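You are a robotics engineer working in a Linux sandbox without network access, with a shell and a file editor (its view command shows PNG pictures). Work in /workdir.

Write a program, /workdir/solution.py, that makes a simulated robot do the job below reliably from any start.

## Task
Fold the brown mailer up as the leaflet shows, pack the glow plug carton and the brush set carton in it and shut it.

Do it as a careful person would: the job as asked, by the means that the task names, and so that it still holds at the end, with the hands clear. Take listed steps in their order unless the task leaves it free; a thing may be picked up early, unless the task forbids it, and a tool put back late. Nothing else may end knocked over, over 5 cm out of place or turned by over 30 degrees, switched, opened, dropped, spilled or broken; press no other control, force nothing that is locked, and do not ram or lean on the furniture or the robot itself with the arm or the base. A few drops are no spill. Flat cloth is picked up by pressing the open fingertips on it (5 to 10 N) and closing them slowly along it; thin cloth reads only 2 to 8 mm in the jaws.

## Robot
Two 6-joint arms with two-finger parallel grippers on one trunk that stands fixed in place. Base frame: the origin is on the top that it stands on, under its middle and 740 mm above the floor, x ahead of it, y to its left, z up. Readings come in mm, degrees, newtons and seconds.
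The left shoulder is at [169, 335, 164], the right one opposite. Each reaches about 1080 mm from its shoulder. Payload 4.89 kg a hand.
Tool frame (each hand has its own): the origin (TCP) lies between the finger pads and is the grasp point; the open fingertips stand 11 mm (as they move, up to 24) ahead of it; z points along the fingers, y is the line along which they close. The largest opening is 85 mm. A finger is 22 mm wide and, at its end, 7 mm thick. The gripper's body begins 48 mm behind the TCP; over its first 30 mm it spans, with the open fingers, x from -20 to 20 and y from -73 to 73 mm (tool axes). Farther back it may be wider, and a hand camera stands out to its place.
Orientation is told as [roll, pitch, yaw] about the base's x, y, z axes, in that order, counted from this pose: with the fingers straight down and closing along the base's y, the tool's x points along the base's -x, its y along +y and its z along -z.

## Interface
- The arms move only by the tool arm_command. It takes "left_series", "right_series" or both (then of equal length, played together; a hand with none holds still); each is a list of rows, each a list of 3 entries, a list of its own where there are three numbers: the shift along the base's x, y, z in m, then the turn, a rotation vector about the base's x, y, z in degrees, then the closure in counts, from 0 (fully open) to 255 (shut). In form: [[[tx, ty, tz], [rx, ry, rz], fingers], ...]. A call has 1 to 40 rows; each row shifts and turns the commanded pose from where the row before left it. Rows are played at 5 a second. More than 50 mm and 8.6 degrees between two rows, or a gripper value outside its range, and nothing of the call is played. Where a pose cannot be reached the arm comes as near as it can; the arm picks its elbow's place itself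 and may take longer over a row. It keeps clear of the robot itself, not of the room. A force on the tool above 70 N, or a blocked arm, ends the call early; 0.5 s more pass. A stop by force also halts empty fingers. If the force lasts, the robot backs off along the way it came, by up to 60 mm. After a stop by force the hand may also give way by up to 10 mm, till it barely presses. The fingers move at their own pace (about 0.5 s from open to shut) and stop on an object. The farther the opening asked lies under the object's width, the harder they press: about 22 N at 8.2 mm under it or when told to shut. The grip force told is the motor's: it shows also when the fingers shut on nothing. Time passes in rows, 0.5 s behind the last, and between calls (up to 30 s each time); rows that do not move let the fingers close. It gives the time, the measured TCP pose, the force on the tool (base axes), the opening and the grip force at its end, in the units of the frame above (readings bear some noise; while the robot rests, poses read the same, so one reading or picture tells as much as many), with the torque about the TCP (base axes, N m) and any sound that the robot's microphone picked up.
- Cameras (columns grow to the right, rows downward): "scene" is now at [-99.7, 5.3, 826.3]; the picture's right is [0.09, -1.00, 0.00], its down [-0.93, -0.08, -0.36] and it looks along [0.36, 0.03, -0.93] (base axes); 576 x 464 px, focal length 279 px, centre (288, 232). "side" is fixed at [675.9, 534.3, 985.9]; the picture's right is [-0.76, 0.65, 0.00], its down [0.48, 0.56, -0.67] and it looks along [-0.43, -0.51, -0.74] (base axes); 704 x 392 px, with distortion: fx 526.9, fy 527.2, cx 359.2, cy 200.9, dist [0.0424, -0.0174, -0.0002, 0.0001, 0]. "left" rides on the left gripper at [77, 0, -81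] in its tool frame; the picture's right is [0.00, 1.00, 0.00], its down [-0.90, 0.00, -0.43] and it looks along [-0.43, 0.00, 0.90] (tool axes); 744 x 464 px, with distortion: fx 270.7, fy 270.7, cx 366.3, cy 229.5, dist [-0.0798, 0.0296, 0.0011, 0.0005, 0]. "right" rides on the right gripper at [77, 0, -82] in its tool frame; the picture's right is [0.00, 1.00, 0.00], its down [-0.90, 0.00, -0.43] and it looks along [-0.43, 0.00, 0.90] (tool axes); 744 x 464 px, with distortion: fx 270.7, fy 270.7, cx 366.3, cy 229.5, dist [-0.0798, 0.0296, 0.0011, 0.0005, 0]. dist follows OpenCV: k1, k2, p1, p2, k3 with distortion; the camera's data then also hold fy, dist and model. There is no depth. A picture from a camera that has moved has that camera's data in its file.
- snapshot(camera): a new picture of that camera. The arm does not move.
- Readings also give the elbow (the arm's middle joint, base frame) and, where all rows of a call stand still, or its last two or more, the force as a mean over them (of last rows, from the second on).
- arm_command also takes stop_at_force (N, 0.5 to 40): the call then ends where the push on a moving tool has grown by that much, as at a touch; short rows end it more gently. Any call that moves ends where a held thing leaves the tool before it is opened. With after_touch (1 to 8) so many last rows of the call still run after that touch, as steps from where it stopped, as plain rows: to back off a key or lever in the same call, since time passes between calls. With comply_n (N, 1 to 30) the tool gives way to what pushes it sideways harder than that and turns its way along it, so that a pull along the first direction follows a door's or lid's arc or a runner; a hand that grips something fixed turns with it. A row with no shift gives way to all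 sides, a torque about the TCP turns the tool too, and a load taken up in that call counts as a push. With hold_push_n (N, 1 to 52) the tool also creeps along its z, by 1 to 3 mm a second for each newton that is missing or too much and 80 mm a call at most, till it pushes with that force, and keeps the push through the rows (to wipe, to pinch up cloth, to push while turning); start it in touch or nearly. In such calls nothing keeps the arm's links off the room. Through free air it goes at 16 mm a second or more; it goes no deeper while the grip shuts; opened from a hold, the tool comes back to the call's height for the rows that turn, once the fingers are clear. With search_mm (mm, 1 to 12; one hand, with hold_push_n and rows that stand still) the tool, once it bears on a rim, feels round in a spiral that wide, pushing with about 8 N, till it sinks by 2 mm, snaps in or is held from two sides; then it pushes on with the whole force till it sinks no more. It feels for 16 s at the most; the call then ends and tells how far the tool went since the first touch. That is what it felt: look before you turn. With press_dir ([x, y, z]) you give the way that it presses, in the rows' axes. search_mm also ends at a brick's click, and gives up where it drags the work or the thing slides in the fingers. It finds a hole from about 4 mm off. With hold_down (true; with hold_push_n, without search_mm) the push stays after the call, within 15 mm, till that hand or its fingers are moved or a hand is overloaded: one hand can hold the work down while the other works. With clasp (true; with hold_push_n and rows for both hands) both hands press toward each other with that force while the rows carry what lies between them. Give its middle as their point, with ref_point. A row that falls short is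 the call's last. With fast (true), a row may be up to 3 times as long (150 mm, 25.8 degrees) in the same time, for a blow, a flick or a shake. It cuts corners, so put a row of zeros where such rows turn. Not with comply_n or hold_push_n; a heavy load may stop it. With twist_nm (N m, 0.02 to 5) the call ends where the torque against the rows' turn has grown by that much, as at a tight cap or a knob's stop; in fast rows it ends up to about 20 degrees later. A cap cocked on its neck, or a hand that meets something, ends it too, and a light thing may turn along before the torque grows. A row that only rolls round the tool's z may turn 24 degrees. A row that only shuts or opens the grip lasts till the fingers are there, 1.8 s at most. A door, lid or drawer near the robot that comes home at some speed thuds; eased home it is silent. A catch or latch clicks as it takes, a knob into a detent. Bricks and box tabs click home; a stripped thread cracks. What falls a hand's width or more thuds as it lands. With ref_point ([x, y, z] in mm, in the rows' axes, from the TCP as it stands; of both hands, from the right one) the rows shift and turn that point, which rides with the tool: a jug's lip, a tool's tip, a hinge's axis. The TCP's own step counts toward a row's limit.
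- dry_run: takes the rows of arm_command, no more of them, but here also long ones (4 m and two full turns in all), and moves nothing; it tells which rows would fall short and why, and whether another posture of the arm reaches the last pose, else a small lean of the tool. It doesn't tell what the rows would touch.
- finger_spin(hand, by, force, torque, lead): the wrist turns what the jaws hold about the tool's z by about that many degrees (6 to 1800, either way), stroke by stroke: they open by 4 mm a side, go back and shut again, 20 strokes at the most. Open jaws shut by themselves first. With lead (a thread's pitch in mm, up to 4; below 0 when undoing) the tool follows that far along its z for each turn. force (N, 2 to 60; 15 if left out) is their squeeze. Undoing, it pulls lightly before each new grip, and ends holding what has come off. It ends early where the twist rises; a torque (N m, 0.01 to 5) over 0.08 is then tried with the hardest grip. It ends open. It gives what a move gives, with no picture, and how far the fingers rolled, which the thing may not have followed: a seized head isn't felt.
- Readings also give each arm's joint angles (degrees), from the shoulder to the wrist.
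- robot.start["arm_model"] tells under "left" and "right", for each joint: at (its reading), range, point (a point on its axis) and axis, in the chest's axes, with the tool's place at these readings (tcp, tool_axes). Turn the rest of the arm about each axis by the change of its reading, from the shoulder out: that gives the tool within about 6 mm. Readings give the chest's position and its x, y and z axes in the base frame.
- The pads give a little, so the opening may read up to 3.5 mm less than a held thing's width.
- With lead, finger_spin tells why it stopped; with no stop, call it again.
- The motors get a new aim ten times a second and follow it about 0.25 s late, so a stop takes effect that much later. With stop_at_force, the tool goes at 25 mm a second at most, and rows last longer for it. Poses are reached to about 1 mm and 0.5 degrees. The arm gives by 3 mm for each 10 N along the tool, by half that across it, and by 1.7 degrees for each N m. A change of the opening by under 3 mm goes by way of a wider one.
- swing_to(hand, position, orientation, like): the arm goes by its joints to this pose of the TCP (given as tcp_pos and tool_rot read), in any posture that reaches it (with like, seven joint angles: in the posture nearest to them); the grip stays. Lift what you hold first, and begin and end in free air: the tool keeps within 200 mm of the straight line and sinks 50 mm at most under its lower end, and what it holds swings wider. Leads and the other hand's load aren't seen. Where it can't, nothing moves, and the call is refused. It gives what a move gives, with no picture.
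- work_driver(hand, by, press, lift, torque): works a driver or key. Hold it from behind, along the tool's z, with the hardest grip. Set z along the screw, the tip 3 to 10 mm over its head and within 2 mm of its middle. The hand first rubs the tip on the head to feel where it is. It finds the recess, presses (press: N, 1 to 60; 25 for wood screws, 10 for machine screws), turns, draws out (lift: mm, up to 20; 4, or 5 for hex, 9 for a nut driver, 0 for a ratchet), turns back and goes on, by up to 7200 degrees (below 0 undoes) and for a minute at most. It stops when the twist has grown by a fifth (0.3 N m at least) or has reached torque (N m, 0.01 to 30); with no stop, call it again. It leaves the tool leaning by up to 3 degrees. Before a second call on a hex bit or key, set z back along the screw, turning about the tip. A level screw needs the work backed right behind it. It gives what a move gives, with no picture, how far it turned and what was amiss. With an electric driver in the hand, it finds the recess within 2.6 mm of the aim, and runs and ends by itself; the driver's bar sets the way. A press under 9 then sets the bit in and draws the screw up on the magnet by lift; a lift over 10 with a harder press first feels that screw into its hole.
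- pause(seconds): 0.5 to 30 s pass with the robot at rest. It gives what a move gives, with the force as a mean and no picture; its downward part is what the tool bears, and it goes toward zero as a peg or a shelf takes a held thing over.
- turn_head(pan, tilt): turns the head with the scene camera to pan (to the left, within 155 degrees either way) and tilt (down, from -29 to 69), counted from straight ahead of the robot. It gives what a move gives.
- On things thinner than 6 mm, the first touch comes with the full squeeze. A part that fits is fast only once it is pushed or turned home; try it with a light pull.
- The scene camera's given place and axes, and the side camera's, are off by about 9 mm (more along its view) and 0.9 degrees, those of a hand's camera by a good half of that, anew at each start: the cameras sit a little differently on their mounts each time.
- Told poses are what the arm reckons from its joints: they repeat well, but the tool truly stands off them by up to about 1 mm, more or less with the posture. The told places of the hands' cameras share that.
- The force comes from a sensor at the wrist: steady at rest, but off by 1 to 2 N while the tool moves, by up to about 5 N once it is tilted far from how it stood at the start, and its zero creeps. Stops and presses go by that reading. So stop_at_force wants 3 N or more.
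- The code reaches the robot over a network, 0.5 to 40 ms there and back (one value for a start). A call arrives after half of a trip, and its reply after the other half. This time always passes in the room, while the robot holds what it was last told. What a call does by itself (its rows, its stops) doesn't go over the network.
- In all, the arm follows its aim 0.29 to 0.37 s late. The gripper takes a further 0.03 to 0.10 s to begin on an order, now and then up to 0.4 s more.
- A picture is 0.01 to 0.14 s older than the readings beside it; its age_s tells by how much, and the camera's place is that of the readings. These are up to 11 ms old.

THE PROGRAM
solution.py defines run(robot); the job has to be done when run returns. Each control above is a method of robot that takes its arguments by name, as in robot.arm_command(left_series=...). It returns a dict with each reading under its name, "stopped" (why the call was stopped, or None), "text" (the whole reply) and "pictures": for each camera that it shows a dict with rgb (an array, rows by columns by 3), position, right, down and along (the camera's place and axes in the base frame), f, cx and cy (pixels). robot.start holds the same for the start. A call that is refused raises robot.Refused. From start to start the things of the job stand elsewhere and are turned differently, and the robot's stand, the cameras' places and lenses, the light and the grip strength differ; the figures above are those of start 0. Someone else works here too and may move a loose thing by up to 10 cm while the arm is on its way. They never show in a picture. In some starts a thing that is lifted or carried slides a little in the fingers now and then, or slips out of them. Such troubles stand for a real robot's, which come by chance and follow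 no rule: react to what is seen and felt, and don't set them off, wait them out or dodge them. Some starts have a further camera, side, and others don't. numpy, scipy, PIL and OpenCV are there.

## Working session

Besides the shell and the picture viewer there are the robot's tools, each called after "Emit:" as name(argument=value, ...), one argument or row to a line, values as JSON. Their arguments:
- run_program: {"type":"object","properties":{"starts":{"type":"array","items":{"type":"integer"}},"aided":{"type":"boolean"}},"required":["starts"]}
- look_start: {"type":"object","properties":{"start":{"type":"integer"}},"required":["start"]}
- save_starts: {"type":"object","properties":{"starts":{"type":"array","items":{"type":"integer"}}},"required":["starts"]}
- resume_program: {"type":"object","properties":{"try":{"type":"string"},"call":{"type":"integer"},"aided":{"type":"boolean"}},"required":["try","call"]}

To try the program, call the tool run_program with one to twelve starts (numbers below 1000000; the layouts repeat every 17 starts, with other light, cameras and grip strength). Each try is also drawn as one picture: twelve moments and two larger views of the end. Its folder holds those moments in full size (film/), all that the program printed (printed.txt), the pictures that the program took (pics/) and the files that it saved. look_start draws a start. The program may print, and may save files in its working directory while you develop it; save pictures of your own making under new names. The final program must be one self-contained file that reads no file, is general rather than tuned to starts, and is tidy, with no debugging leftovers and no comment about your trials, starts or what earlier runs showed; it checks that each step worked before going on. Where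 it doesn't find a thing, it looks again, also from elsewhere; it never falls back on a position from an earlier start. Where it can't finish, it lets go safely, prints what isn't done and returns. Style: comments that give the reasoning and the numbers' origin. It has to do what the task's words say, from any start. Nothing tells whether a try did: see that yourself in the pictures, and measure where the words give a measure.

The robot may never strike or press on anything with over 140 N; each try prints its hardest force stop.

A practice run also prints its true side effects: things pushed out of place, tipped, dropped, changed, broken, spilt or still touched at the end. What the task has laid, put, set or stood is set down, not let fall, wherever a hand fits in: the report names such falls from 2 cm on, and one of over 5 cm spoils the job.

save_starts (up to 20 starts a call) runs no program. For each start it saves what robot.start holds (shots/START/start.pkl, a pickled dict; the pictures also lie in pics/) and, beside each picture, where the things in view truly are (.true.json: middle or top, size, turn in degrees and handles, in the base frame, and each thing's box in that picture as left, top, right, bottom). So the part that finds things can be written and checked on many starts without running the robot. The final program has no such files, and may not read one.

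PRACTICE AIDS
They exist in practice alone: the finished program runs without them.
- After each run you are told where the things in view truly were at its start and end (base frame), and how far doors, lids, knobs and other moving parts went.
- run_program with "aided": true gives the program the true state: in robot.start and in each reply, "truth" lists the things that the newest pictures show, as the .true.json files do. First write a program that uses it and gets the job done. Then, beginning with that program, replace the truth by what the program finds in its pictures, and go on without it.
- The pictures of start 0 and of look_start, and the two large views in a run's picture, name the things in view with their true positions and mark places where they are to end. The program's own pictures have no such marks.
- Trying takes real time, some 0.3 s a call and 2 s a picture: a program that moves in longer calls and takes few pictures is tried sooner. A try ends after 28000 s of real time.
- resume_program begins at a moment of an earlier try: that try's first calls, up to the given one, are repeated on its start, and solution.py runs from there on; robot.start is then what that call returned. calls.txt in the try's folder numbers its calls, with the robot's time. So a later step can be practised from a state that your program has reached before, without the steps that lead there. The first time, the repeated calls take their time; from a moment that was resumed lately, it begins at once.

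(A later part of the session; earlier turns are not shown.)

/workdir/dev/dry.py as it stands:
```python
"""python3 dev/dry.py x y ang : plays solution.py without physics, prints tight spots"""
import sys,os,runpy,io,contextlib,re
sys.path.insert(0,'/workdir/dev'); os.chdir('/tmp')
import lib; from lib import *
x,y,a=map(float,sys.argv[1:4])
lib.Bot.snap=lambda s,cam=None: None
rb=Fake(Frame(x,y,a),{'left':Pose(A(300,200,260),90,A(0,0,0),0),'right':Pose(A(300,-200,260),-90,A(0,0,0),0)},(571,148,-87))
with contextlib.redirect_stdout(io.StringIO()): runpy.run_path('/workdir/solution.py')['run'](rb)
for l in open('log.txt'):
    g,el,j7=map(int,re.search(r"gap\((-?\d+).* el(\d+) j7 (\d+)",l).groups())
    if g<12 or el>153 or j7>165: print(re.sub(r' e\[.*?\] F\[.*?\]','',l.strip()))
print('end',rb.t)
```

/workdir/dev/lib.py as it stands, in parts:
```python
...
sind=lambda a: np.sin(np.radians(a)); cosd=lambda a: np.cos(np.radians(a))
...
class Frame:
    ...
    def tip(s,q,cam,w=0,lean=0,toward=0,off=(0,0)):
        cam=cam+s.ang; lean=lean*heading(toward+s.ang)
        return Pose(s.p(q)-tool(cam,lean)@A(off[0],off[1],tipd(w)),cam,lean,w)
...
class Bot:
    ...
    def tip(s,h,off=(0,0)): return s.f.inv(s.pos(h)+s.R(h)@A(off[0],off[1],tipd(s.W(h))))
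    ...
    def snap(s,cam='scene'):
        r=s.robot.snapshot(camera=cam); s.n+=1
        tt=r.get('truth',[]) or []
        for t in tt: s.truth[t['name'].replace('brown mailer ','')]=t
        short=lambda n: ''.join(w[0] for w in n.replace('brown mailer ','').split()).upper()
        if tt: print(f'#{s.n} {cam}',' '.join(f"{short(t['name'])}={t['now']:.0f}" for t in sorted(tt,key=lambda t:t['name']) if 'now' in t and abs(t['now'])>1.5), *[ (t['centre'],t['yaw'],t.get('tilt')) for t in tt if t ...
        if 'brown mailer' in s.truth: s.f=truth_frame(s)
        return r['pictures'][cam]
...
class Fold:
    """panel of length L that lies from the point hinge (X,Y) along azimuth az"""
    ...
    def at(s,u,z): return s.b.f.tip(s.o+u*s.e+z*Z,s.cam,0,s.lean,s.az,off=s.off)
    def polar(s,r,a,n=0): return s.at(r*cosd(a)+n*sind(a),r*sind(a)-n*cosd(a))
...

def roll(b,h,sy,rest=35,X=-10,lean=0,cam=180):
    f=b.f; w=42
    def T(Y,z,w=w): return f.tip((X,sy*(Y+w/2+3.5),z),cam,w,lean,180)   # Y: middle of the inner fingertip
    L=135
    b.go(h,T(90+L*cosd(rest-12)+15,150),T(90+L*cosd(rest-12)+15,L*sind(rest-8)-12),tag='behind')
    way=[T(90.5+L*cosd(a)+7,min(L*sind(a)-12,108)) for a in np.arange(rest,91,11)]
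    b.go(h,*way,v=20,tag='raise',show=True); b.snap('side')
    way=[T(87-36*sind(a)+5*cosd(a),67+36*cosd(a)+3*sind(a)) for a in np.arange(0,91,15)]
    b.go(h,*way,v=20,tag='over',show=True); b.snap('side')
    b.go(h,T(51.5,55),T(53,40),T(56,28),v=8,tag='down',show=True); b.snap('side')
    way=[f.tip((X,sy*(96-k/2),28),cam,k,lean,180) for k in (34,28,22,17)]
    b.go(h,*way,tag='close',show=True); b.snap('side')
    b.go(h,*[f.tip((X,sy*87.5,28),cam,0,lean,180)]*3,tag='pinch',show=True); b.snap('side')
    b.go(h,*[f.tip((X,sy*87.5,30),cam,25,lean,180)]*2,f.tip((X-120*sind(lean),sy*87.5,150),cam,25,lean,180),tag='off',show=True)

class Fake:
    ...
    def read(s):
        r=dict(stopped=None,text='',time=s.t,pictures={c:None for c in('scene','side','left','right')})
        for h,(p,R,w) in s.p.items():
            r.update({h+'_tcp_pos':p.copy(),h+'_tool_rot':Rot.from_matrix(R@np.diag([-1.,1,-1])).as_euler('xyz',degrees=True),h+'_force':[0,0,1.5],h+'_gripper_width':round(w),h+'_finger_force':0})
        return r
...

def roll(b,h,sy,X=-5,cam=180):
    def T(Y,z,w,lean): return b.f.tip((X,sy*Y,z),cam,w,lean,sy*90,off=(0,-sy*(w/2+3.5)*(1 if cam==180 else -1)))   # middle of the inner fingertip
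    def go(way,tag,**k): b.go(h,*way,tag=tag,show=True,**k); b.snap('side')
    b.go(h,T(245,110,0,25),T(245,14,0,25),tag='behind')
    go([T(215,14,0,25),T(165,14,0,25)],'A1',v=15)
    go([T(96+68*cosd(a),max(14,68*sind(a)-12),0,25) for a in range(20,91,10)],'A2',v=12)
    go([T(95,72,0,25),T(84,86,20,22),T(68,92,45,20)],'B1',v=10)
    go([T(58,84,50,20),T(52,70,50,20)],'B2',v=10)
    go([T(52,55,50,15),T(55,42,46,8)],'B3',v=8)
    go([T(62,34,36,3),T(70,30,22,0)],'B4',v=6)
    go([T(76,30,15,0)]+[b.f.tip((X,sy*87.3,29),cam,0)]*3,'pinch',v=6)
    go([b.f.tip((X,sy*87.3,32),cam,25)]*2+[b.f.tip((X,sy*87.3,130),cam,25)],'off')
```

Emit:
resume_program(
  try="028_start12",
  call=99,
  aided=true,
)

```text
start 12: the program ran to its end; ended at 198 s after 17 calls; force stops 0; side effects: post box is still touched; picture: runs/030_start12/film.png
truly, at the start (base frame, mm): brown mailer middle [168.0, 50.0, 2.0], turned -101.0 degrees; glow plug carton middle [295.0, 311.0, 9.0], turned -126.0 degrees; brown mailer inside top [172.0, 50.0, 3.0], turned -101.0 degrees; brush set carton middle [22.0, -226.0, 10.0], turned -38.0 degrees; leaflet middle [571.0, 148.0, 133.0], turned -87.0 degrees; pen pot middle [710.0, 500.0, 49.0], turned -90.0 degrees; brown mailer tuck flap middle [416.0, 2.0, 2.0], turned to -0.0 degrees (shut 90.0, open 0.0); brown mailer lid middle [337.0, 18.0, 2.0], turned to -0.0 degrees (shut 90.0, open 0.0); brown mailer right lid wing middle [317.0, -84.0, 2.0], turned to 0.0 degrees (shut 90.0, open 0.0); brown mailer left lid wing middle [356.0, 119.0, 2.0], turned to 0.0 degrees (shut 90.0, open 0.0); brown mailer left inner wall middle [206.0, 241.0, 2.0], turned to 0.0 degrees (shut 90.0, open 0.0); notebook middle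 [660.0, -320.0, 7.0], turned -102.0 degrees
truly, at the end (base frame, mm): brown mailer middle [265.0, -93.0, 2.0], turned -92.0 degrees; glow plug carton middle [295.0, 311.0, 9.0], turned -126.0 degrees; brown mailer inside top [269.0, -93.0, 3.0], turned -92.0 degrees; brush set carton middle [22.0, -226.0, 10.0], turned -38.0 degrees; brown mailer right outer wall middle [260.0, -216.0, 2.0], turned to 0.6 degrees (shut 90.0, open 0.0); brown mailer right front ear middle [194.0, -201.0, 30.0], turned to -1.5 degrees (shut 90.0, open 0.0); brown mailer right back ear middle [332.0, -207.0, 27.0], turned to -1.1 degrees (shut 90.0, open 0.0); brown mailer front wall middle [199.0, -90.0, 31.0], turned to 68.4 degrees (shut 90.0, open 0.0); brown mailer back wall middle [337.0, -95.0, 29.0], turned to 56.5 degrees (shut 90.0, open 0.0); brown mailer right wall top middle [259.0, -252.0, 2.0], turned to 0.1 degrees (shut 90.0, open 0.0); brown mailer left wall top middle [271.0, 67.0, 2.0], turned to 15.2 degrees (shut 90.0, open 0.0); brown mailer left inner wall middle [270.0, 38.0, 9.0], turned to 154.5 degrees (shut 90.0, open 0.0); brown mailer right inner wall middle [257.0, -287.0, 3.0], turned to 0.0 degrees (shut 90.0, open 0.0); brown mailer left front ear middle [224.0, 3.0, 39.0], turned to 74.6 degrees (shut 90.0, open 0.0); brown mailer left back ear middle [322.0, 4.0, 39.0], turned to 62.5 degrees (shut 90.0, open 0.0); brown mailer left outer wall middle [270.0, 31.0, 2.0], turned to -0.0 degrees (shut 90.0, open 0.0)
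truly, parts that move: brown mailer tuck flap turns from 90 (shut) to 0 (open) degrees: -0 at the start, -0 to -0 on the way, -0 at the end; brown mailer lid turns from 90 (shut) to 0 (open) degrees: -0 at the start, -0 to -0 on the way, -0 at the end; brown mailer right lid wing turns from 90 (shut) to 0 (open) degrees: 0 at the start, 0 to 0 on the way, 0 at the end; brown mailer left lid wing turns from 90 (shut) to 0 (open) degrees: 0 at the start, 0 to 24.5 on the way, 24.4 at the end; brown mailer left inner wall turns from 90 (shut) to 0 (open) degrees: 0 at the start, 0 to 154.5 on the way, 154.5 at the end; brown mailer right outer wall turns from 90 (shut) to 0 (open) degrees: 0.6 at the start, 0.6 to 0.6 on the way, 0.6 at the end; brown mailer right front ear turns from 90 (shut) to 0 (open) degrees: -1.5 at the start, -1.5 to -1.5 on the way, -1.5 at the end; brown mailer right back ear turns from 90 (shut) to 0 (open) degrees: -1.1 at the start, -1.1 to -1.1 on the way, -1.1 at the end
#1 scene BW=65 FW=73 LBE=62 LFE=69 LIW=30 LLW=24 ([265.0, -93.0, 2.0], -92.0, 0)
#3 190s a90 l tip[ -0.4 172.6  47.4] e[-0.3  1.1  0.9] F[-0.5  2.5  0.8] w0.0 gap(146, 'w3-w2') el136 j7 54 
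#4 side BW=65 FW=73 LBE=62 LFE=69 LIW=76 LLW=24 LOW=6 LWT=12 ([265.0, -93.0, 2.0], -92.0, 0)
#5 191s a110 l tip[ -0.5 156.3  44.4] e[-0.4  0.3  0.1] F[-0.7  2.9  0.9] w0.0 gap(131, 'w3-w3') el134 j7 52 
#6 side BW=65 FW=73 LBE=62 LFE=69 LIW=100 LLW=24 LOW=6 LWT=12 ([265.0, -93.0, 2.0], -92.0, 0)
#7 192s a130 l tip[ -0.3 142.2  37.6] e[-0.3 -0.   0.6] F[0.1 2.8 1.5] w0.0 gap(117, 'w3-w3') el132 j7 50 
#8 side BW=65 FW=73 LBE=66 LFE=69 LIW=124 LLW=24 LOW=6 LWT=11 ([265.0, -93.0, 2.0], -92.0, 0)
#9 193s a145 l tip[ -0.4 134.4  29.3] e[-0.3  0.4  0.7] F[-0.8  2.   1.3] w0.0 gap(109, 'w3-w3') el132 j7 49 
#10 side BW=65 FW=73 LBE=71 LFE=70 LIW=139 LLW=24 LOW=2 LWT=10 ([265.0, -93.0, 2.0], -92.0, 0)
#11 194s a160 l tip[  0.2 128.6  19. ] e[0.3 0.4 0.7] F[-0.4  2.1  2.1] w0.0 gap(103, 'w3-w3') el131 j7 49 
#12 side BW=65 FW=73 LBE=75 LFE=75 LIW=152 LLW=24 LWT=10 ([265.0, -93.0, 2.0], -92.0, 0)
#13 195s a172 l tip[  0.  125.5  11.1] e[ 0.1 -0.1  1.8] F[0.8 0.8 3.4] w0.0 gap(100, 'w2-w2') el131 j7 48 
#14 side BW=65 FW=73 LBE=62 LFE=74 LIW=154 LLW=24 LWT=19 ([265.0, -93.0, 2.0], -92.0, 0)
#16 side BW=56 FW=68 LBE=62 LFE=75 LIW=154 LWT=15 ([265.0, -93.0, 2.0], -92.0, 0)
#17 left BW=56 FW=68 LBE=62 LFE=75 LIW=154 LWT=15 ([265.0, -93.0, 2.0], -92.0, 0)
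```

```bash
cd /workdir; python3 - <<'E'
s=open('dev/lib.py').read()
i=s.rindex('def roll(')
s=s[:i]+'''def roll(b,h,sy,X=-5,cam=180):
    def T(Y,z,w,lean): return b.f.tip((X,sy*Y,z),cam,w,lean,sy*90,off=(0,-sy*(w/2+3.5)*(1 if cam==180 else -1)))   # middle of the inner fingertip
    def go(way,tag,**k): b.go(h,*way,tag=tag,show=True,**k); b.snap('side')
    b.go(h,T(238,110,0,20),T(238,15,0,20),tag='behind')
    go([T(216,18,0,20),T(202,36,0,20),T(190,53,0,20)],'A1',v=12)
    go([T(93+110*cosd(a),110*sind(a),0,20) for a in range(35,71,7)],'A2',v=15)
    go([T(93+110*cosd(a),110*sind(a),0,20) for a in range(77,106,7)],'A3',v=15)
    go([T(56,100,20,20),T(53,90,40,20),T(52,80,50,20),T(52,70,50,20)],'B2',v=10)
    go([T(52,55,50,15),T(55,42,46,8)],'B3',v=8)
    go([T(62,34,36,3),T(70,30,22,0)],'B4',v=6)
    go([T(76,30,15,0)]+[b.f.tip((X,sy*87.3,29),cam,0)]*3,'pinch',v=6)
    go([b.f.tip((X,sy*87.3,32),cam,25)]*2+[b.f.tip((X,sy*87.3,130),cam,25)],'off')
'''
open('dev/lib.py','w').write(s)
E
cat > solution.py <<'E'
import sys; sys.path.insert(0,'/workdir/dev')
from lib import *
def run(robot):
    b=Bot(robot); b.snap(); f=b.f
    roll(b,'left',1)
    b.snap('scene'); b.snap('left')
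E
python3 dev/dry.py 265 -92 -2
```

```text
#1 3s behind l tip[ -5.  241.3  13.8] w0 gap(189, 'f1-leaflet0') el156 j7 65
#2 4s A1 l tip[ -5.  193.3  51.8] w0 gap(176, 'cam-bracket') el155 j7 21
end 10.599999999999994
```

Emit:
resume_program(
  try="028_start12",
  call=99,
  aided=true,
)

```text
start 12: the program ran to its end; ended at 204 s after 20 calls; force stops 0; side effects: post box is still touched; post box left inner is still touched; picture: runs/031_start12/film.png
truly, at the start (base frame, mm): brown mailer middle [168.0, 50.0, 2.0], turned -101.0 degrees; glow plug carton middle [295.0, 311.0, 9.0], turned -126.0 degrees; brown mailer inside top [172.0, 50.0, 3.0], turned -101.0 degrees; brush set carton middle [22.0, -226.0, 10.0], turned -38.0 degrees; leaflet middle [571.0, 148.0, 133.0], turned -87.0 degrees; pen pot middle [710.0, 500.0, 49.0], turned -90.0 degrees; brown mailer tuck flap middle [416.0, 2.0, 2.0], turned to -0.0 degrees (shut 90.0, open 0.0); brown mailer lid middle [337.0, 18.0, 2.0], turned to -0.0 degrees (shut 90.0, open 0.0); brown mailer right lid wing middle [317.0, -84.0, 2.0], turned to 0.0 degrees (shut 90.0, open 0.0); brown mailer left lid wing middle [356.0, 119.0, 2.0], turned to 0.0 degrees (shut 90.0, open 0.0); brown mailer left inner wall middle [206.0, 241.0, 2.0], turned to 0.0 degrees (shut 90.0, open 0.0); notebook middle [660.0, -320.0, 7.0], turned -102.0 degrees
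truly, at the end (base frame, mm): brown mailer middle [265.0, -90.0, 2.0], turned -92.0 degrees; glow plug carton middle [295.0, 311.0, 9.0], turned -126.0 degrees; brown mailer inside top [269.0, -90.0, 3.0], turned -92.0 degrees; brush set carton middle [22.0, -226.0, 10.0], turned -38.0 degrees; brown mailer left inner wall middle [268.0, -9.0, 69.0], turned to 102.7 degrees (shut 90.0, open 0.0); brown mailer left wall top middle [269.0, 23.0, 67.0], turned to 7.3 degrees (shut 90.0, open 0.0); brown mailer left outer wall middle [269.0, 12.0, 32.0], turned to 71.2 degrees (shut 90.0, open 0.0); brown mailer right outer wall middle [260.0, -213.0, 2.0], turned to 0.5 degrees (shut 90.0, open 0.0); brown mailer left front ear middle [224.0, 3.0, 39.0], turned to 80.5 degrees (shut 90.0, open 0.0); brown mailer left back ear middle [320.0, -1.0, 40.0], turned to 82.5 degrees (shut 90.0, open 0.0); brown mailer right front ear middle [194.0, -198.0, 30.0], turned to -1.5 degrees (shut 90.0, open 0.0); brown mailer right back ear middle [332.0, -203.0, 27.0], turned to -1.1 degrees (shut 90.0, open 0.0); brown mailer front wall middle [198.0, -87.0, 31.0], turned to 66.4 degrees (shut 90.0, open 0.0); brown mailer back wall middle [337.0, -92.0, 29.0], turned to 56.8 degrees (shut 90.0, open 0.0); brown mailer right wall top middle [259.0, -249.0, 2.0], turned to 0.0 degrees (shut 90.0, open 0.0); brown mailer left lid wing middle [379.0, 8.0, 105.0], turned to 24.3 degrees (shut 90.0, open 0.0)
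truly, parts that move: brown mailer tuck flap turns from 90 (shut) to 0 (open) degrees: -0 at the start, -0 to -0 on the way, -0 at the end; brown mailer lid turns from 90 (shut) to 0 (open) degrees: -0 at the start, -0.2 to -0 on the way, -0.2 at the end; brown mailer right lid wing turns from 90 (shut) to 0 (open) degrees: 0 at the start, 0 to 0.2 on the way, 0.2 at the end; brown mailer left lid wing turns from 90 (shut) to 0 (open) degrees: 0 at the start, 0 to 24.5 on the way, 24.3 at the end; brown mailer left inner wall turns from 90 (shut) to 0 (open) degrees: 0 at the start, 0 to 120.1 on the way, 102.7 at the end; brown mailer right outer wall turns from 90 (shut) to 0 (open) degrees: 0.6 at the start, 0.5 to 0.6 on the way, 0.5 at the end; brown mailer right front ear turns from 90 (shut) to 0 (open) degrees: -1.5 at the start, -1.5 to -1.5 on the way, -1.5 at the end; brown mailer right back ear turns from 90 (shut) to 0 (open) degrees: -1.1 at the start, -1.1 to -1.1 on the way, -1.1 at the end
#1 scene BW=65 FW=73 LBE=62 LFE=69 LIW=30 LLW=24 ([265.0, -93.0, 2.0], -92.0, 0)
#3 192s A1 l tip[ -4.9 193.5  52.3] e[0.2 0.3 0.5] F[-0.1  1.2 -0.1] w0.0 gap(176, 'cam-bracket') el155 j7 21 
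#4 side BW=65 FW=73 LBE=62 LFE=69 LIW=48 LOW=12 LWT=7 ([265.0, -92.0, 2.0], -92.0, 0)
#5 194s A2 l tip[ -4.4 134.1 102.4] e[0.6 0.2 0.2] F[0.4 2.  0.9] w0.0 gap(121, 'knuckle-w3') el148 j7 31 
#6 side BW=65 FW=73 LBE=62 LFE=69 LIW=58 LLW=24 LOW=39 LWT=10 ([265.0, -92.0, 2.0], -92.0, 0)
#7 196s A3 l tip[ -4.4  67.5 105.8] e[ 0.7 -0.3  0.7] F[0.1 0.7 1.1] w0.0 gap(55, 'knuckle-w3') el138 j7 40 
#8 side BW=57 FW=67 LBE=78 LFE=81 LIW=61 LLW=24 LOW=72 LWT=11 ([265.0, -92.0, 2.0], -92.0, 0)
#9 198s B2 l tip[-4.8 79.4 62.8] e[0.2 0.3 1.7] F[-1.   1.5  6.8] w54.8 gap(57, 'knuckle-w3') el136 j7 40 
#10 side BW=56 FW=67 LBE=85 LFE=86 LIW=91 LLW=24 LOW=83 LWT=13 ([265.0, -92.0, 2.0], -92.0, 0)
#11 200s B3 l tip[-4.2 79.9 45. ] e[ 0.8 -1.3  5.3] F[-3.5 -0.9 13.6] w53.6 gap(43, 'knuckle-w3') el135 j7 43 
#12 side BW=57 FW=67 LBE=89 LFE=89 LIW=120 LLW=24 LOW=89 LWT=15 ([265.0, -92.0, 2.0], -92.0, 0)
#13 201s B4 l tip[-3.9 81.7 43.4] e[ 1.1 -2.2  9.2] F[-4.2 -3.1 22.2] w55.6 gap(38, 'knuckle-w3') el127 j7 46 
#14 side BW=57 FW=67 LBE=89 LFE=89 LIW=116 LLW=24 LOW=89 LWT=24 ([265.0, -92.0, 2.0], -92.0, 0)
#15 203s pinch l tip[-3.8 82.2 41.3] e[ 1.1 -4.5  8.1] F[ -3.1 -11.   19.3] w55.6 gap(41, 'knuckle-w3') el126 j7 46 
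#16 side BW=58 FW=67 LBE=89 LFE=89 LIW=114 LLW=24 LOW=89 LWT=29 ([265.0, -92.0, 2.0], -92.0, 0)
#17 204s off l tip[-3.4 79.3 70.1] e[  1.4  -7.  -60.4] F[-5.  -9.8 41.8] w31.2 gap(39, 'knuckle-w3') el125 j7 46 stopped in row 5 (left hand): the held thing left the tool
#18 side BW=57 FW=66 LBE=82 LFE=80 LIW=103 LLW=24 LOW=70 LWT=7 ([265.0, -90.0, 2.0], -92.0, 0)
#19 scene BW=57 FW=66 LBE=82 LFE=80 LIW=103 LLW=24 LOW=71 LWT=7 ([265.0, -90.0, 2.0], -92.0, 0)
#20 left BW=57 FW=66 LBE=82 LFE=80 LIW=103 LLW=24 LOW=71 LWT=7 ([265.0, -90.0, 2.0], -92.0, 0)
```

```bash
cd /workdir; sed -n 62,72p runs/024*/calls.txt; cat > solution.py <<'E'
import sys; sys.path.insert(0,'/workdir/dev')
from lib import *
def run(robot):
    b=Bot(robot); b.snap(); h='right'
    t=Fold(b,'right',(-54,-45),180,65); t.cam=-90; t.off=(0,-7)
    def back(): b.go(h,*[t.polar(50,a,4) for a in (130,110,90,60)],v=25); b.snap('side')
    def fwd(a): b.go(h,*[t.polar(50,k,1.5) for k in (70,90,110,130,a)],v=25,show=True); b.snap('side')
    robot.pause(seconds=20); b.snap('side'); back()
    for i in range(2): fwd(147); back()
    robot.pause(seconds=5); b.snap('side')
E
```

```text
62 127.5 s arm_command
63 127.5 s snapshot
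64 130.8 s arm_command
65 132.9 s arm_command
66 137.2 s arm_command
67 141.8 s arm_command
68 143.9 s arm_command
69 143.9 s snapshot
70 145.0 s arm_command
71 146.3 s arm_command
72 146.3 s snapshot
```

Emit:
resume_program(
  try="024_start12",
  call=67,
  aided=true,
)

```text
start 12: the program ran to its end; ended at 178 s after 15 calls; force stops 0; side effects: post box left inner is still touched; picture: runs/032_start12/film.png
truly, at the start (base frame, mm): brown mailer middle [168.0, 50.0, 2.0], turned -101.0 degrees; glow plug carton middle [295.0, 311.0, 9.0], turned -126.0 degrees; brown mailer inside top [172.0, 50.0, 3.0], turned -101.0 degrees; brush set carton middle [22.0, -226.0, 10.0], turned -38.0 degrees; leaflet middle [571.0, 148.0, 133.0], turned -87.0 degrees; pen pot middle [710.0, 500.0, 49.0], turned -90.0 degrees; brown mailer tuck flap middle [416.0, 2.0, 2.0], turned to -0.0 degrees (shut 90.0, open 0.0); brown mailer lid middle [337.0, 18.0, 2.0], turned to -0.0 degrees (shut 90.0, open 0.0); brown mailer right lid wing middle [317.0, -84.0, 2.0], turned to 0.0 degrees (shut 90.0, open 0.0); brown mailer left lid wing middle [356.0, 119.0, 2.0], turned to 0.0 degrees (shut 90.0, open 0.0); brown mailer left inner wall middle [206.0, 241.0, 2.0], turned to 0.0 degrees (shut 90.0, open 0.0); notebook middle [660.0, -320.0, 7.0], turned -102.0 degrees
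truly, at the end (base frame, mm): brown mailer middle [259.0, -89.0, 2.0], turned -89.0 degrees; glow plug carton middle [295.0, 311.0, 9.0], turned -126.0 degrees; brown mailer inside top [263.0, -89.0, 3.0], turned -89.0 degrees; brush set carton middle [22.0, -226.0, 10.0], turned -38.0 degrees; brown mailer left inner wall middle [255.0, 105.0, 1.0], turned to 0.7 degrees (shut 90.0, open 0.0); brown mailer left wall top middle [256.0, 70.0, 1.0], turned to -0.6 degrees (shut 90.0, open 0.0); brown mailer front wall middle [205.0, -90.0, 34.0], turned to 90.7 degrees (shut 90.0, open 0.0); brown mailer left outer wall middle [257.0, 34.0, 2.0], turned to -0.0 degrees (shut 90.0, open 0.0); brown mailer right front ear middle [199.0, -200.0, 33.0], turned to -22.0 degrees (shut 90.0, open 0.0); brown mailer left front ear middle [194.0, 19.0, 33.0], turned to -22.0 degrees (shut 90.0, open 0.0); brown mailer left back ear middle [329.0, 24.0, 27.0], turned to -1.1 degrees (shut 90.0, open 0.0); brown mailer right outer wall middle [261.0, -213.0, 2.0], turned to 0.0 degrees (shut 90.0, open 0.0); brown mailer right wall top middle [262.0, -248.0, 2.0], turned to 0.1 degrees (shut 90.0, open 0.0); brown mailer left lid wing middle [376.0, 17.0, 99.0], turned to 0.4 degrees (shut 90.0, open 0.0); brown mailer back wall middle [331.0, -88.0, 29.0], turned to 55.8 degrees (shut 90.0, open 0.0); brown mailer right back ear middle [333.0, -199.0, 27.0], turned to -1.1 degrees (shut 90.0, open 0.0)
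truly, parts that move: brown mailer tuck flap turns from 90 (shut) to 0 (open) degrees: -0 at the start, -0 to 79.8 on the way, 77.3 at the end; brown mailer lid turns from 90 (shut) to 0 (open) degrees: -0 at the start, -0 to 1.7 on the way, 1.1 at the end; brown mailer right lid wing turns from 90 (shut) to 0 (open) degrees: 0 at the start, 0 to 0.2 on the way, 0.2 at the end; brown mailer left lid wing turns from 90 (shut) to 0 (open) degrees: 0 at the start, 0 to 0.4 on the way, 0.4 at the end; brown mailer left inner wall turns from 90 (shut) to 0 (open) degrees: 0 at the start, 0 to 0.7 on the way, 0.7 at the end; brown mailer front wall turns from 90 (shut) to 0 (open) degrees: 0.1 at the start, 0 to 151.8 on the way, 90.7 at the end; brown mailer right front ear turns from 90 (shut) to 0 (open) degrees: 0.2 at the start, -42 to 0.2 on the way, -22 at the end; brown mailer right outer wall turns from 90 (shut) to 0 (open) degrees: 0 at the start, 0 to 0.1 on the way, 0 at the end
#1 scene BW=56 FW=144 LFE=-10 RFE=-10 ([259.0, -89.0, 2.0], -89.0, 0)
#2 side BW=56 FW=152 LFE=-42 RFE=-42 ([259.0, -89.0, 2.0], -89.0, 0)
#4 side BW=56 FW=91 LFE=-21 RFE=-21 ([259.0, -89.0, 2.0], -89.0, 0)
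#5 166s  r tip[-21.2 -44.4  30.2] e[-1.2  0.7  0.2] F[-4.4  1.2  2.7] w0.0 gap(145, 'knuckle-bracket') el147 j7 57 
#6 side BW=56 FW=144 LFE=-22 RFE=-22 ([259.0, -89.0, 2.0], -89.0, 0)
#8 side BW=56 FW=91 LFE=-22 RFE=-22 ([259.0, -89.0, 2.0], -89.0, 0)
#9 171s  r tip[-21.  -44.8  29.7] e[-1.   0.3 -0.3] F[-4.  -0.1  3.3] w0.0 gap(145, 'knuckle-bracket') el147 j7 57 
#10 side BW=56 FW=145 LFE=-23 RFE=-23 ([259.0, -89.0, 2.0], -89.0, 0)
#12 side BW=56 FW=91 LFE=-22 RFE=-22 ([259.0, -89.0, 2.0], -89.0, 0)
#13 side BW=56 FW=91 LFE=-22 RFE=-22 ([259.0, -89.0, 2.0], -89.0, 0)
```

```bash
cd /workdir; cat > solution.py <<'E'
import sys; sys.path.insert(0,'/workdir/dev')
from lib import *
def run(robot):
    b=Bot(robot); b.snap(); h='right'
    t=Fold(b,'right',(-54,-45),180,65); t.cam=-90; t.off=(0,-7)
    b.go(h,*[t.at(65*cosd(a)+1.5,min(65*sind(a)-12,50)) for a in (30,45,60,75)],v=20)
    def back(): b.go(h,*[t.polar(50,a,4) for a in (125,105,85,60)],v=25); b.snap('side')
    def fwd(a): b.go(h,*[t.polar(50,k,1.5) for k in (80,95,110,125,a)],v=25,show=True); b.snap('side')
    for s in (0,2,4,8,16,30):
        fwd(139); print('dwell',s)
        if s: robot.pause(seconds=s)
        back()
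    robot.pause(seconds=20); b.snap('side')
E
```

```text
(no output)
```

Emit:
resume_program(
  try="024_start12",
  call=66,
  aided=true,
)

```text
start 12: the program ran to its end; ended at 244 s after 33 calls; force stops 0; side effects: post box left inner is still touched; picture: runs/033_start12/film.png
truly, at the start (base frame, mm): brown mailer middle [168.0, 50.0, 2.0], turned -101.0 degrees; glow plug carton middle [295.0, 311.0, 9.0], turned -126.0 degrees; brown mailer inside top [172.0, 50.0, 3.0], turned -101.0 degrees; brush set carton middle [22.0, -226.0, 10.0], turned -38.0 degrees; leaflet middle [571.0, 148.0, 133.0], turned -87.0 degrees; pen pot middle [710.0, 500.0, 49.0], turned -90.0 degrees; brown mailer tuck flap middle [416.0, 2.0, 2.0], turned to -0.0 degrees (shut 90.0, open 0.0); brown mailer lid middle [337.0, 18.0, 2.0], turned to -0.0 degrees (shut 90.0, open 0.0); brown mailer right lid wing middle [317.0, -84.0, 2.0], turned to 0.0 degrees (shut 90.0, open 0.0); brown mailer left lid wing middle [356.0, 119.0, 2.0], turned to 0.0 degrees (shut 90.0, open 0.0); brown mailer left inner wall middle [206.0, 241.0, 2.0], turned to 0.0 degrees (shut 90.0, open 0.0); notebook middle [660.0, -320.0, 7.0], turned -102.0 degrees
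truly, at the end (base frame, mm): brown mailer middle [259.0, -89.0, 2.0], turned -89.0 degrees; glow plug carton middle [295.0, 311.0, 9.0], turned -126.0 degrees; brown mailer inside top [263.0, -89.0, 3.0], turned -89.0 degrees; brush set carton middle [22.0, -226.0, 10.0], turned -38.0 degrees; brown mailer left inner wall middle [255.0, 105.0, 1.0], turned to 0.7 degrees (shut 90.0, open 0.0); brown mailer left wall top middle [256.0, 70.0, 1.0], turned to -0.6 degrees (shut 90.0, open 0.0); brown mailer front wall middle [200.0, -90.0, 33.0], turned to 81.3 degrees (shut 90.0, open 0.0); brown mailer left outer wall middle [257.0, 34.0, 2.0], turned to -0.0 degrees (shut 90.0, open 0.0); brown mailer right front ear middle [202.0, -202.0, 32.0], turned to -1.2 degrees (shut 90.0, open 0.0); brown mailer left front ear middle [198.0, 21.0, 32.0], turned to -1.2 degrees (shut 90.0, open 0.0); brown mailer left back ear middle [329.0, 23.0, 27.0], turned to -1.0 degrees (shut 90.0, open 0.0); brown mailer right outer wall middle [262.0, -213.0, 2.0], turned to -0.0 degrees (shut 90.0, open 0.0); brown mailer right wall top middle [262.0, -249.0, 2.0], turned to 0.1 degrees (shut 90.0, open 0.0); brown mailer back wall middle [332.0, -88.0, 29.0], turned to 55.7 degrees (shut 90.0, open 0.0); brown mailer left lid wing middle [376.0, 16.0, 99.0], turned to 0.3 degrees (shut 90.0, open 0.0); brown mailer right back ear middle [333.0, -199.0, 27.0], turned to -1.0 degrees (shut 90.0, open 0.0)
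truly, parts that move: brown mailer tuck flap turns from 90 (shut) to 0 (open) degrees: -0 at the start, -0 to 79.8 on the way, 77.3 at the end; brown mailer lid turns from 90 (shut) to 0 (open) degrees: -0 at the start, -0 to 1.7 on the way, 1.1 at the end; brown mailer right lid wing turns from 90 (shut) to 0 (open) degrees: 0 at the start, 0 to 0.2 on the way, 0.2 at the end; brown mailer left lid wing turns from 90 (shut) to 0 (open) degrees: 0 at the start, 0 to 0.4 on the way, 0.3 at the end; brown mailer left inner wall turns from 90 (shut) to 0 (open) degrees: 0 at the start, 0 to 0.7 on the way, 0.7 at the end; brown mailer front wall turns from 90 (shut) to 0 (open) degrees: 0.1 at the start, 0 to 136.7 on the way, 81.3 at the end; brown mailer right front ear turns from 90 (shut) to 0 (open) degrees: 0.2 at the start, -2.7 to 0.2 on the way, -1.2 at the end; brown mailer right outer wall turns from 90 (shut) to 0 (open) degrees: 0 at the start, 0 to 0.1 on the way, -0 at the end
#1 scene BW=56 FW=30 ([254.0, -89.0, 2.0], -90.0, 0)
#3 141s  r tip[-24.2 -44.5  36.4] e[-0.1  0.6  0.9] F[-1.7  1.2  3.3] w0.0 gap(143, 'knuckle-bracket') el147 j7 54 
#4 side BW=56 FW=134 ([257.0, -89.0, 2.0], -89.0, 0)
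dwell 0
#6 side BW=56 FW=72 ([257.0, -89.0, 2.0], -89.0, 0)
#7 144s  r tip[-25.5 -45.1  36.1] e[-1.  -0.2  0.6] F[-4.5 -1.8  3.3] w0.0 gap(147, 'knuckle-bracket') el147 j7 56 
#8 side BW=56 FW=136 ([257.0, -89.0, 2.0], -89.0, 0)
dwell 2
#10 side BW=56 FW=78 ([257.0, -89.0, 2.0], -89.0, 0)
#11 150s  r tip[-24.4 -44.5  35.9] e[-0.   0.5  0.4] F[-4.6 -0.5  2.5] w0.0 gap(147, 'knuckle-bracket') el147 j7 56 
#12 side BW=56 FW=136 LFE=-2 RFE=-2 ([257.0, -89.0, 2.0], -89.0, 0)
dwell 4
#14 side BW=56 FW=81 ([258.0, -89.0, 2.0], -89.0, 0)
#15 158s  r tip[-25.1 -44.   36.1] e[-0.7  1.   0.6] F[-4.3 -0.3  2.3] w0.0 gap(147, 'knuckle-bracket') el147 j7 56 
#16 side BW=56 FW=136 LFE=-2 RFE=-2 ([258.0, -89.0, 2.0], -89.0, 0)
dwell 8
#18 side BW=56 FW=81 ([258.0, -89.0, 2.0], -89.0, 0)
#19 172s  r tip[-25.3 -45.   35.6] e[-0.9  0.   0.1] F[-4.4 -0.2  2.1] w0.0 gap(147, 'knuckle-bracket') el147 j7 56 
#20 side BW=56 FW=136 LFE=-2 RFE=-2 ([258.0, -89.0, 2.0], -89.0, 0)
dwell 16
#22 side BW=56 FW=81 ([259.0, -89.0, 2.0], -89.0, 0)
#23 192s  r tip[-25.  -44.8  36.4] e[-0.6  0.2  0.9] F[-4.3  0.8  2.2] w0.0 gap(148, 'knuckle-bracket') el147 j7 56 
#24 side BW=56 FW=136 LFE=-2 RFE=-2 ([259.0, -89.0, 2.0], -89.0, 0)
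dwell 30
#26 side BW=56 FW=81 ([259.0, -89.0, 2.0], -89.0, 0)
#27 side BW=56 FW=81 ([259.0, -89.0, 2.0], -89.0, 0)
```

```bash
cd /workdir; for r in 002 003 004 005 006 007 008 009 010 011; do echo "== $r"; grep -v '^\s*$' runs/${r}*/solution.py | tail -n +3 | grep -n -i -E 'drag|slide|press' | head -5; done; echo; cat runs/021*/solution.py; cat runs/022*/solution.py; cat runs/017*/solution.py
```

```text
== 002
== 003
== 004
== 005
== 006
== 007
== 008
== 009
== 010
== 011
3:    def test(R,off,press,v,sg):
9:        b.go('right',T(z0-press),*HOLD)
11:        b.go('right',T(z0-press,sg*60),v=v)
16:        print(off,press,v,'z0 %.1f'%z0,F0,F,'moved',f.inv(g.p(45,0,0))-A(45,0,0),g.ang-f.ang)
20:    for press,v in [(2,1.5),(2,6),(2,30),(0.7,6),(8,30),(8,1.5)]:

import sys; sys.path.insert(0,'/workdir/dev')
from lib import *
def run(robot):
    b=Bot(robot); f=b.f=truth_frame(b)
    t=Fold(b,'right',(54,-55),0,172); t.lean=15
    b.go('right',*[t.polar(172,a,3) for a in (70,55,40,30)],t.polar(200,30))
    b.snap('scene')
    b.up('left',100)
    b.hold('left',0,185,90,w=80)
    t=Fold(b,'right',(54,-40),0,171); t.cam=-90; t.off=(0,7)
    t.push(35,138,70)
    b.snap('side')
    b.up('left',220)
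    b.snap('scene')
    # push the blank forward by the foot of the back wall
    b.go('right',f.tip((150,-200,230),-90),f.tip((-20,-200,230),180,70),f.tip((-20,0,230),180,70),f.tip((-10,0,10),180,70))
    b.go('right',f.tip((43+90,0,10),180,70),v=15,show=True)
    b.go('right',f.tip((90,0,10),180,70),f.tip((70,0,200),180,70))
    b.snap('side')
    b.snap('scene')
import sys; sys.path.insert(0,'/workdir/dev')
from lib import *
def run(robot):
    b=Bot(robot); b.snap()
    b.slide('right',225,-20,25,-90,Frame(165,-85,0))
    b.snap('scene')
    b.hold('left',-42,-10,180,w=80)
    t=Fold(b,'right',(54,-55),0,172)
    t.lift(4,85,clear=24,low=20,tilt=15)
    b.up('left',100)
    b.hold('left',0,208,90,w=70)
    t=Fold(b,'right',(54,-40),0,171); t.cam=-90; t.off=(0,7)
    t.push(33,142,70)
    b.snap('scene')
    b.up('left',230)
    f=b.f
    b.go('right',f.tip((130,-40,230),-90),f.tip((-20,-10,230),-90,70),f.tip((-20,0,230),180,70),f.tip((-10,0,15),180,70))
    b.go('right',f.tip((46+90,0,15),180,70),v=15,show=True)
    b.go('right',f.tip((80,0,15),180,70),f.tip((70,0,150),180,70),f.tip((-40,-45,150),180,0))
    b.snap('scene')
    b.hold('left',5,-15,0-180,w=80,up=230)
    t=Fold(b,'right',(-54,-45),180,65,True)
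    t.lift(7,70,tilt=15)
    b.up('left',150)
    b.hold('left',0,208,90,w=70,up=150)
    t=Fold(b,'right',(-54,-45),180,65); t.cam=-90; t.off=(0,-7)
    t.push(30,138,70)
    b.snap('side')
    b.snap('scene')
import sys; sys.path.insert(0,'/workdir/dev')
from lib import *
def run(robot):
    b=Bot(robot); f=b.f=truth_frame(b)
    b.hold('left',140,0,180,lean=12,toward=180)
    t=Fold(b,'right',(224,0),0,58)
    t.lift(7,70)
    b.snap('side')
    b.up('left',30)
    b.hold('left',135,60,90,w=30,up=30)
    t=Fold(b,'right',(224,-55),0,58,True)
    t.cam=-90; t.off=(0,7); t.push(30,160,80)
    b.up('left',120)
    b.go('left',f.tip((-42,100,150),180,60))
    b.snap('side')
    b.slide('right',225,-20,25,-90,Frame(165,-60,0))
    b.snap('scene')
    b.hold('left',-42,-20,180)
    t=Fold(b,'right',(54,-55),0,172); t.cam=-135; t.off=(11,7)
    t.lift(4,85,clear=20); 
    b.snap('scene')
    b.up('left',100)
    b.hold('left',0,185,90,w=80)
    t=Fold(b,'right',(54,-40),0,171); t.cam=-135; t.off=(11,7)
    t.push(40,135,70)
    b.snap('side')
```

```bash
cd /workdir; cat runs/011*/solution.py; cat runs/011*/printed.txt; echo; cat runs/010*/printed.txt | head -20
```

```text
import sys; sys.path.insert(0,'/workdir/dev')
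from lib import *
def run(robot):
    b=Bot(robot); f=truth_frame(b); b.verbose=False
    def test(R,off,press,v,sg):
        f=truth_frame(b)
        T=lambda z,Y=0: f.tip((45,Y,z),R,255,off)
        b.go('right',T(15))
        b.go('right',T(-5),stop_at_force=3,v=2)
        z0=(b.pos('right')+b.R('right')@A(*off))[2]
        b.go('right',T(z0-press),*HOLD)
        F0=b.F('right')
        b.go('right',T(z0-press,sg*60),v=v)
        F=b.F('right')
        b.go('right',T(60,sg*60))
        r=robot.snapshot(camera='right'); b.r=r; b.upd()
        g=truth_frame(b)
        print(off,press,v,'z0 %.1f'%z0,F0,F,'moved',f.inv(g.p(45,0,0))-A(45,0,0),g.ang-f.ang)
    RV=axes([0,0,-1],[1,0,0])
    b.go('right',f.tip((45,0,200),RV,255))
    sg=1
    for press,v in [(2,1.5),(2,6),(2,30),(0.7,6),(8,30),(8,1.5)]:
        test(RV,(0,0,TIP),press,v,sg); sg=-sg
    RT=axes([sind(20),0,-cosd(20)],[1,0,0])
    for press,v in [(2,6),(2,30)]:
        test(RT,(-11,0,TIP),press,v,sg); sg=-sg
(0, 0, 23.6) 2 1.5 z0 3.0 [ 1.2 -1.4  5.5] [-0.8  0.8  8. ] moved [-2.6 23.4  0. ] 0.0
(0, 0, 23.6) 2 6 z0 3.1 [ 1.6 -0.9  5.3] [-0.2 -4.   7.6] moved [ -2.9 -17.8   0. ] 0.0
(0, 0, 23.6) 2 30 z0 3.2 [1.4 0.2 5.1] [-1.1  2.3  5.3] moved [-0.8 21.2  0. ] 0.0
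(0, 0, 23.6) 0.7 6 z0 3.1 [-1.  -1.1  3.3] [ 0.2 -1.3  2.2] moved [-1.9 -8.8  0. ] 0.0
(0, 0, 23.6) 8 30 z0 3.2 [-0.6 -1.9 21.8] [-2.5  7.8 22.6] moved [-2.4 25.4  0. ] 0.0
(0, 0, 23.6) 8 1.5 z0 3.2 [-3.3 -8.  24. ] [-0.1 -0.4  1.6] moved [-0.2 -2.   0. ] 0.0
(-11, 0, 23.6) 2 6 z0 3.2 [0.7 0.3 4.2] [-0.6  2.3  5.2] moved [ 0.  29.2  0. ] 0.0
(-11, 0, 23.6) 2 30 z0 3.1 [-0.3 -4.1  5.9] [ 0.9 -4.4  6.8] moved [  0.6 -13.1   0. ] 0.0

#1  r p[392.5  53.2  26.4] e[-0.7  1.4 -0.5] F[ 0.1 -1.8 -1.8] oF[-8.6  2.  35.2] w0.0 j[34 42 80 81 72 20] 
#2  r p[318.9  44.9  62.6] e[-0.3  1.3  0.2] F[ 3.3 -2.3 -4. ] oF[-7.8  1.4 35.5] w0.0 j[37 33 91 84 70 22] 
90 [-55.4 -31.2  53.5] [-3.   2.6 -4. ] M 163
#3 snap right front wall=90 [([243.0, 5.0, 2.0], 97.0, 0)]
#4  r p[362.   49.8  35.3] e[-1.2  1.3  0.2] F[-0.3 -1.9 -1.9] oF[-7.2  2.  35.4] w0.0 j[35 39 85 83 71 21] 
#5 snap right front wall=45 [([243.0, 5.0, 2.0], 96.0, 0)]
#6  r p[302.3  42.8  59.9] e[0.9 1.2 0.1] F[ 3.5 -1.5 -2.5] oF[-7.2  1.6 36. ] w0.0 j[37 32 94 85 69 23] 
110 [-38.7 -30.9  50.8] [-3.3  1.9 -2.5] M 125
#7 snap right front wall=110 [([243.0, 5.0, 2.0], 96.0, 0)]
#8  r p[351.2  48.3  49.2] e[-0.9  1.1 -0.1] F[-0.5 -1.9 -2.1] oF[-6.6  1.4 36.2] w0.0 j[35 37 87 83 70 21] 
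#9 snap right front wall=57 [([243.0, 5.0, 2.0], 96.0, 0)]
#10  r p[285.   41.1  51.9] e[-0.6  1.2  0.7] F[ 1.7 -1.7  0.2] oF[-6.6  1.6 35.8] w0.0 j[38 31 96 87 68 24] 
130 [-21.3 -31.1  42.9] [-1.5  1.9  0.2] M 69
#11 snap right front wall=130 [([243.0, 4.0, 2.0], 96.0, 0)]
#12  r p[335.8  46.6  58.6] e[-1.   1.1 -0.2] F[-0.5 -2.4 -2. ] oF[-6.4  1.8 35.8] w0.0 j[36 35 89 83 70 22] 
#13 snap right front wall=71 [([244.0, 4.0, 2.0], 96.0, 0)]
#14  r p[277.8  40.1  43.9] e[4.1 1.5 6.2] F[10.1 -3.2 16.7] oF[-6.   1.7 35.4] w0.0 j[38 31 98 89 68 24] 
150 [-14.1 -31.   34.7] [-9.7  4.3 16.7] M 989
#15 snap right front wall=146 right front ear=-25 left front ear=-25 [([244.0, 4.0, 2.0], 96.0, 0)]
#16  r p[317.8  44.2  62.6] e[-1.4  0.6  0.2] F[-0.3 -1.9 -1.8] oF[-5.6  1.2 35. ] w0.0 j[36 33 91 84 69 22] 
```

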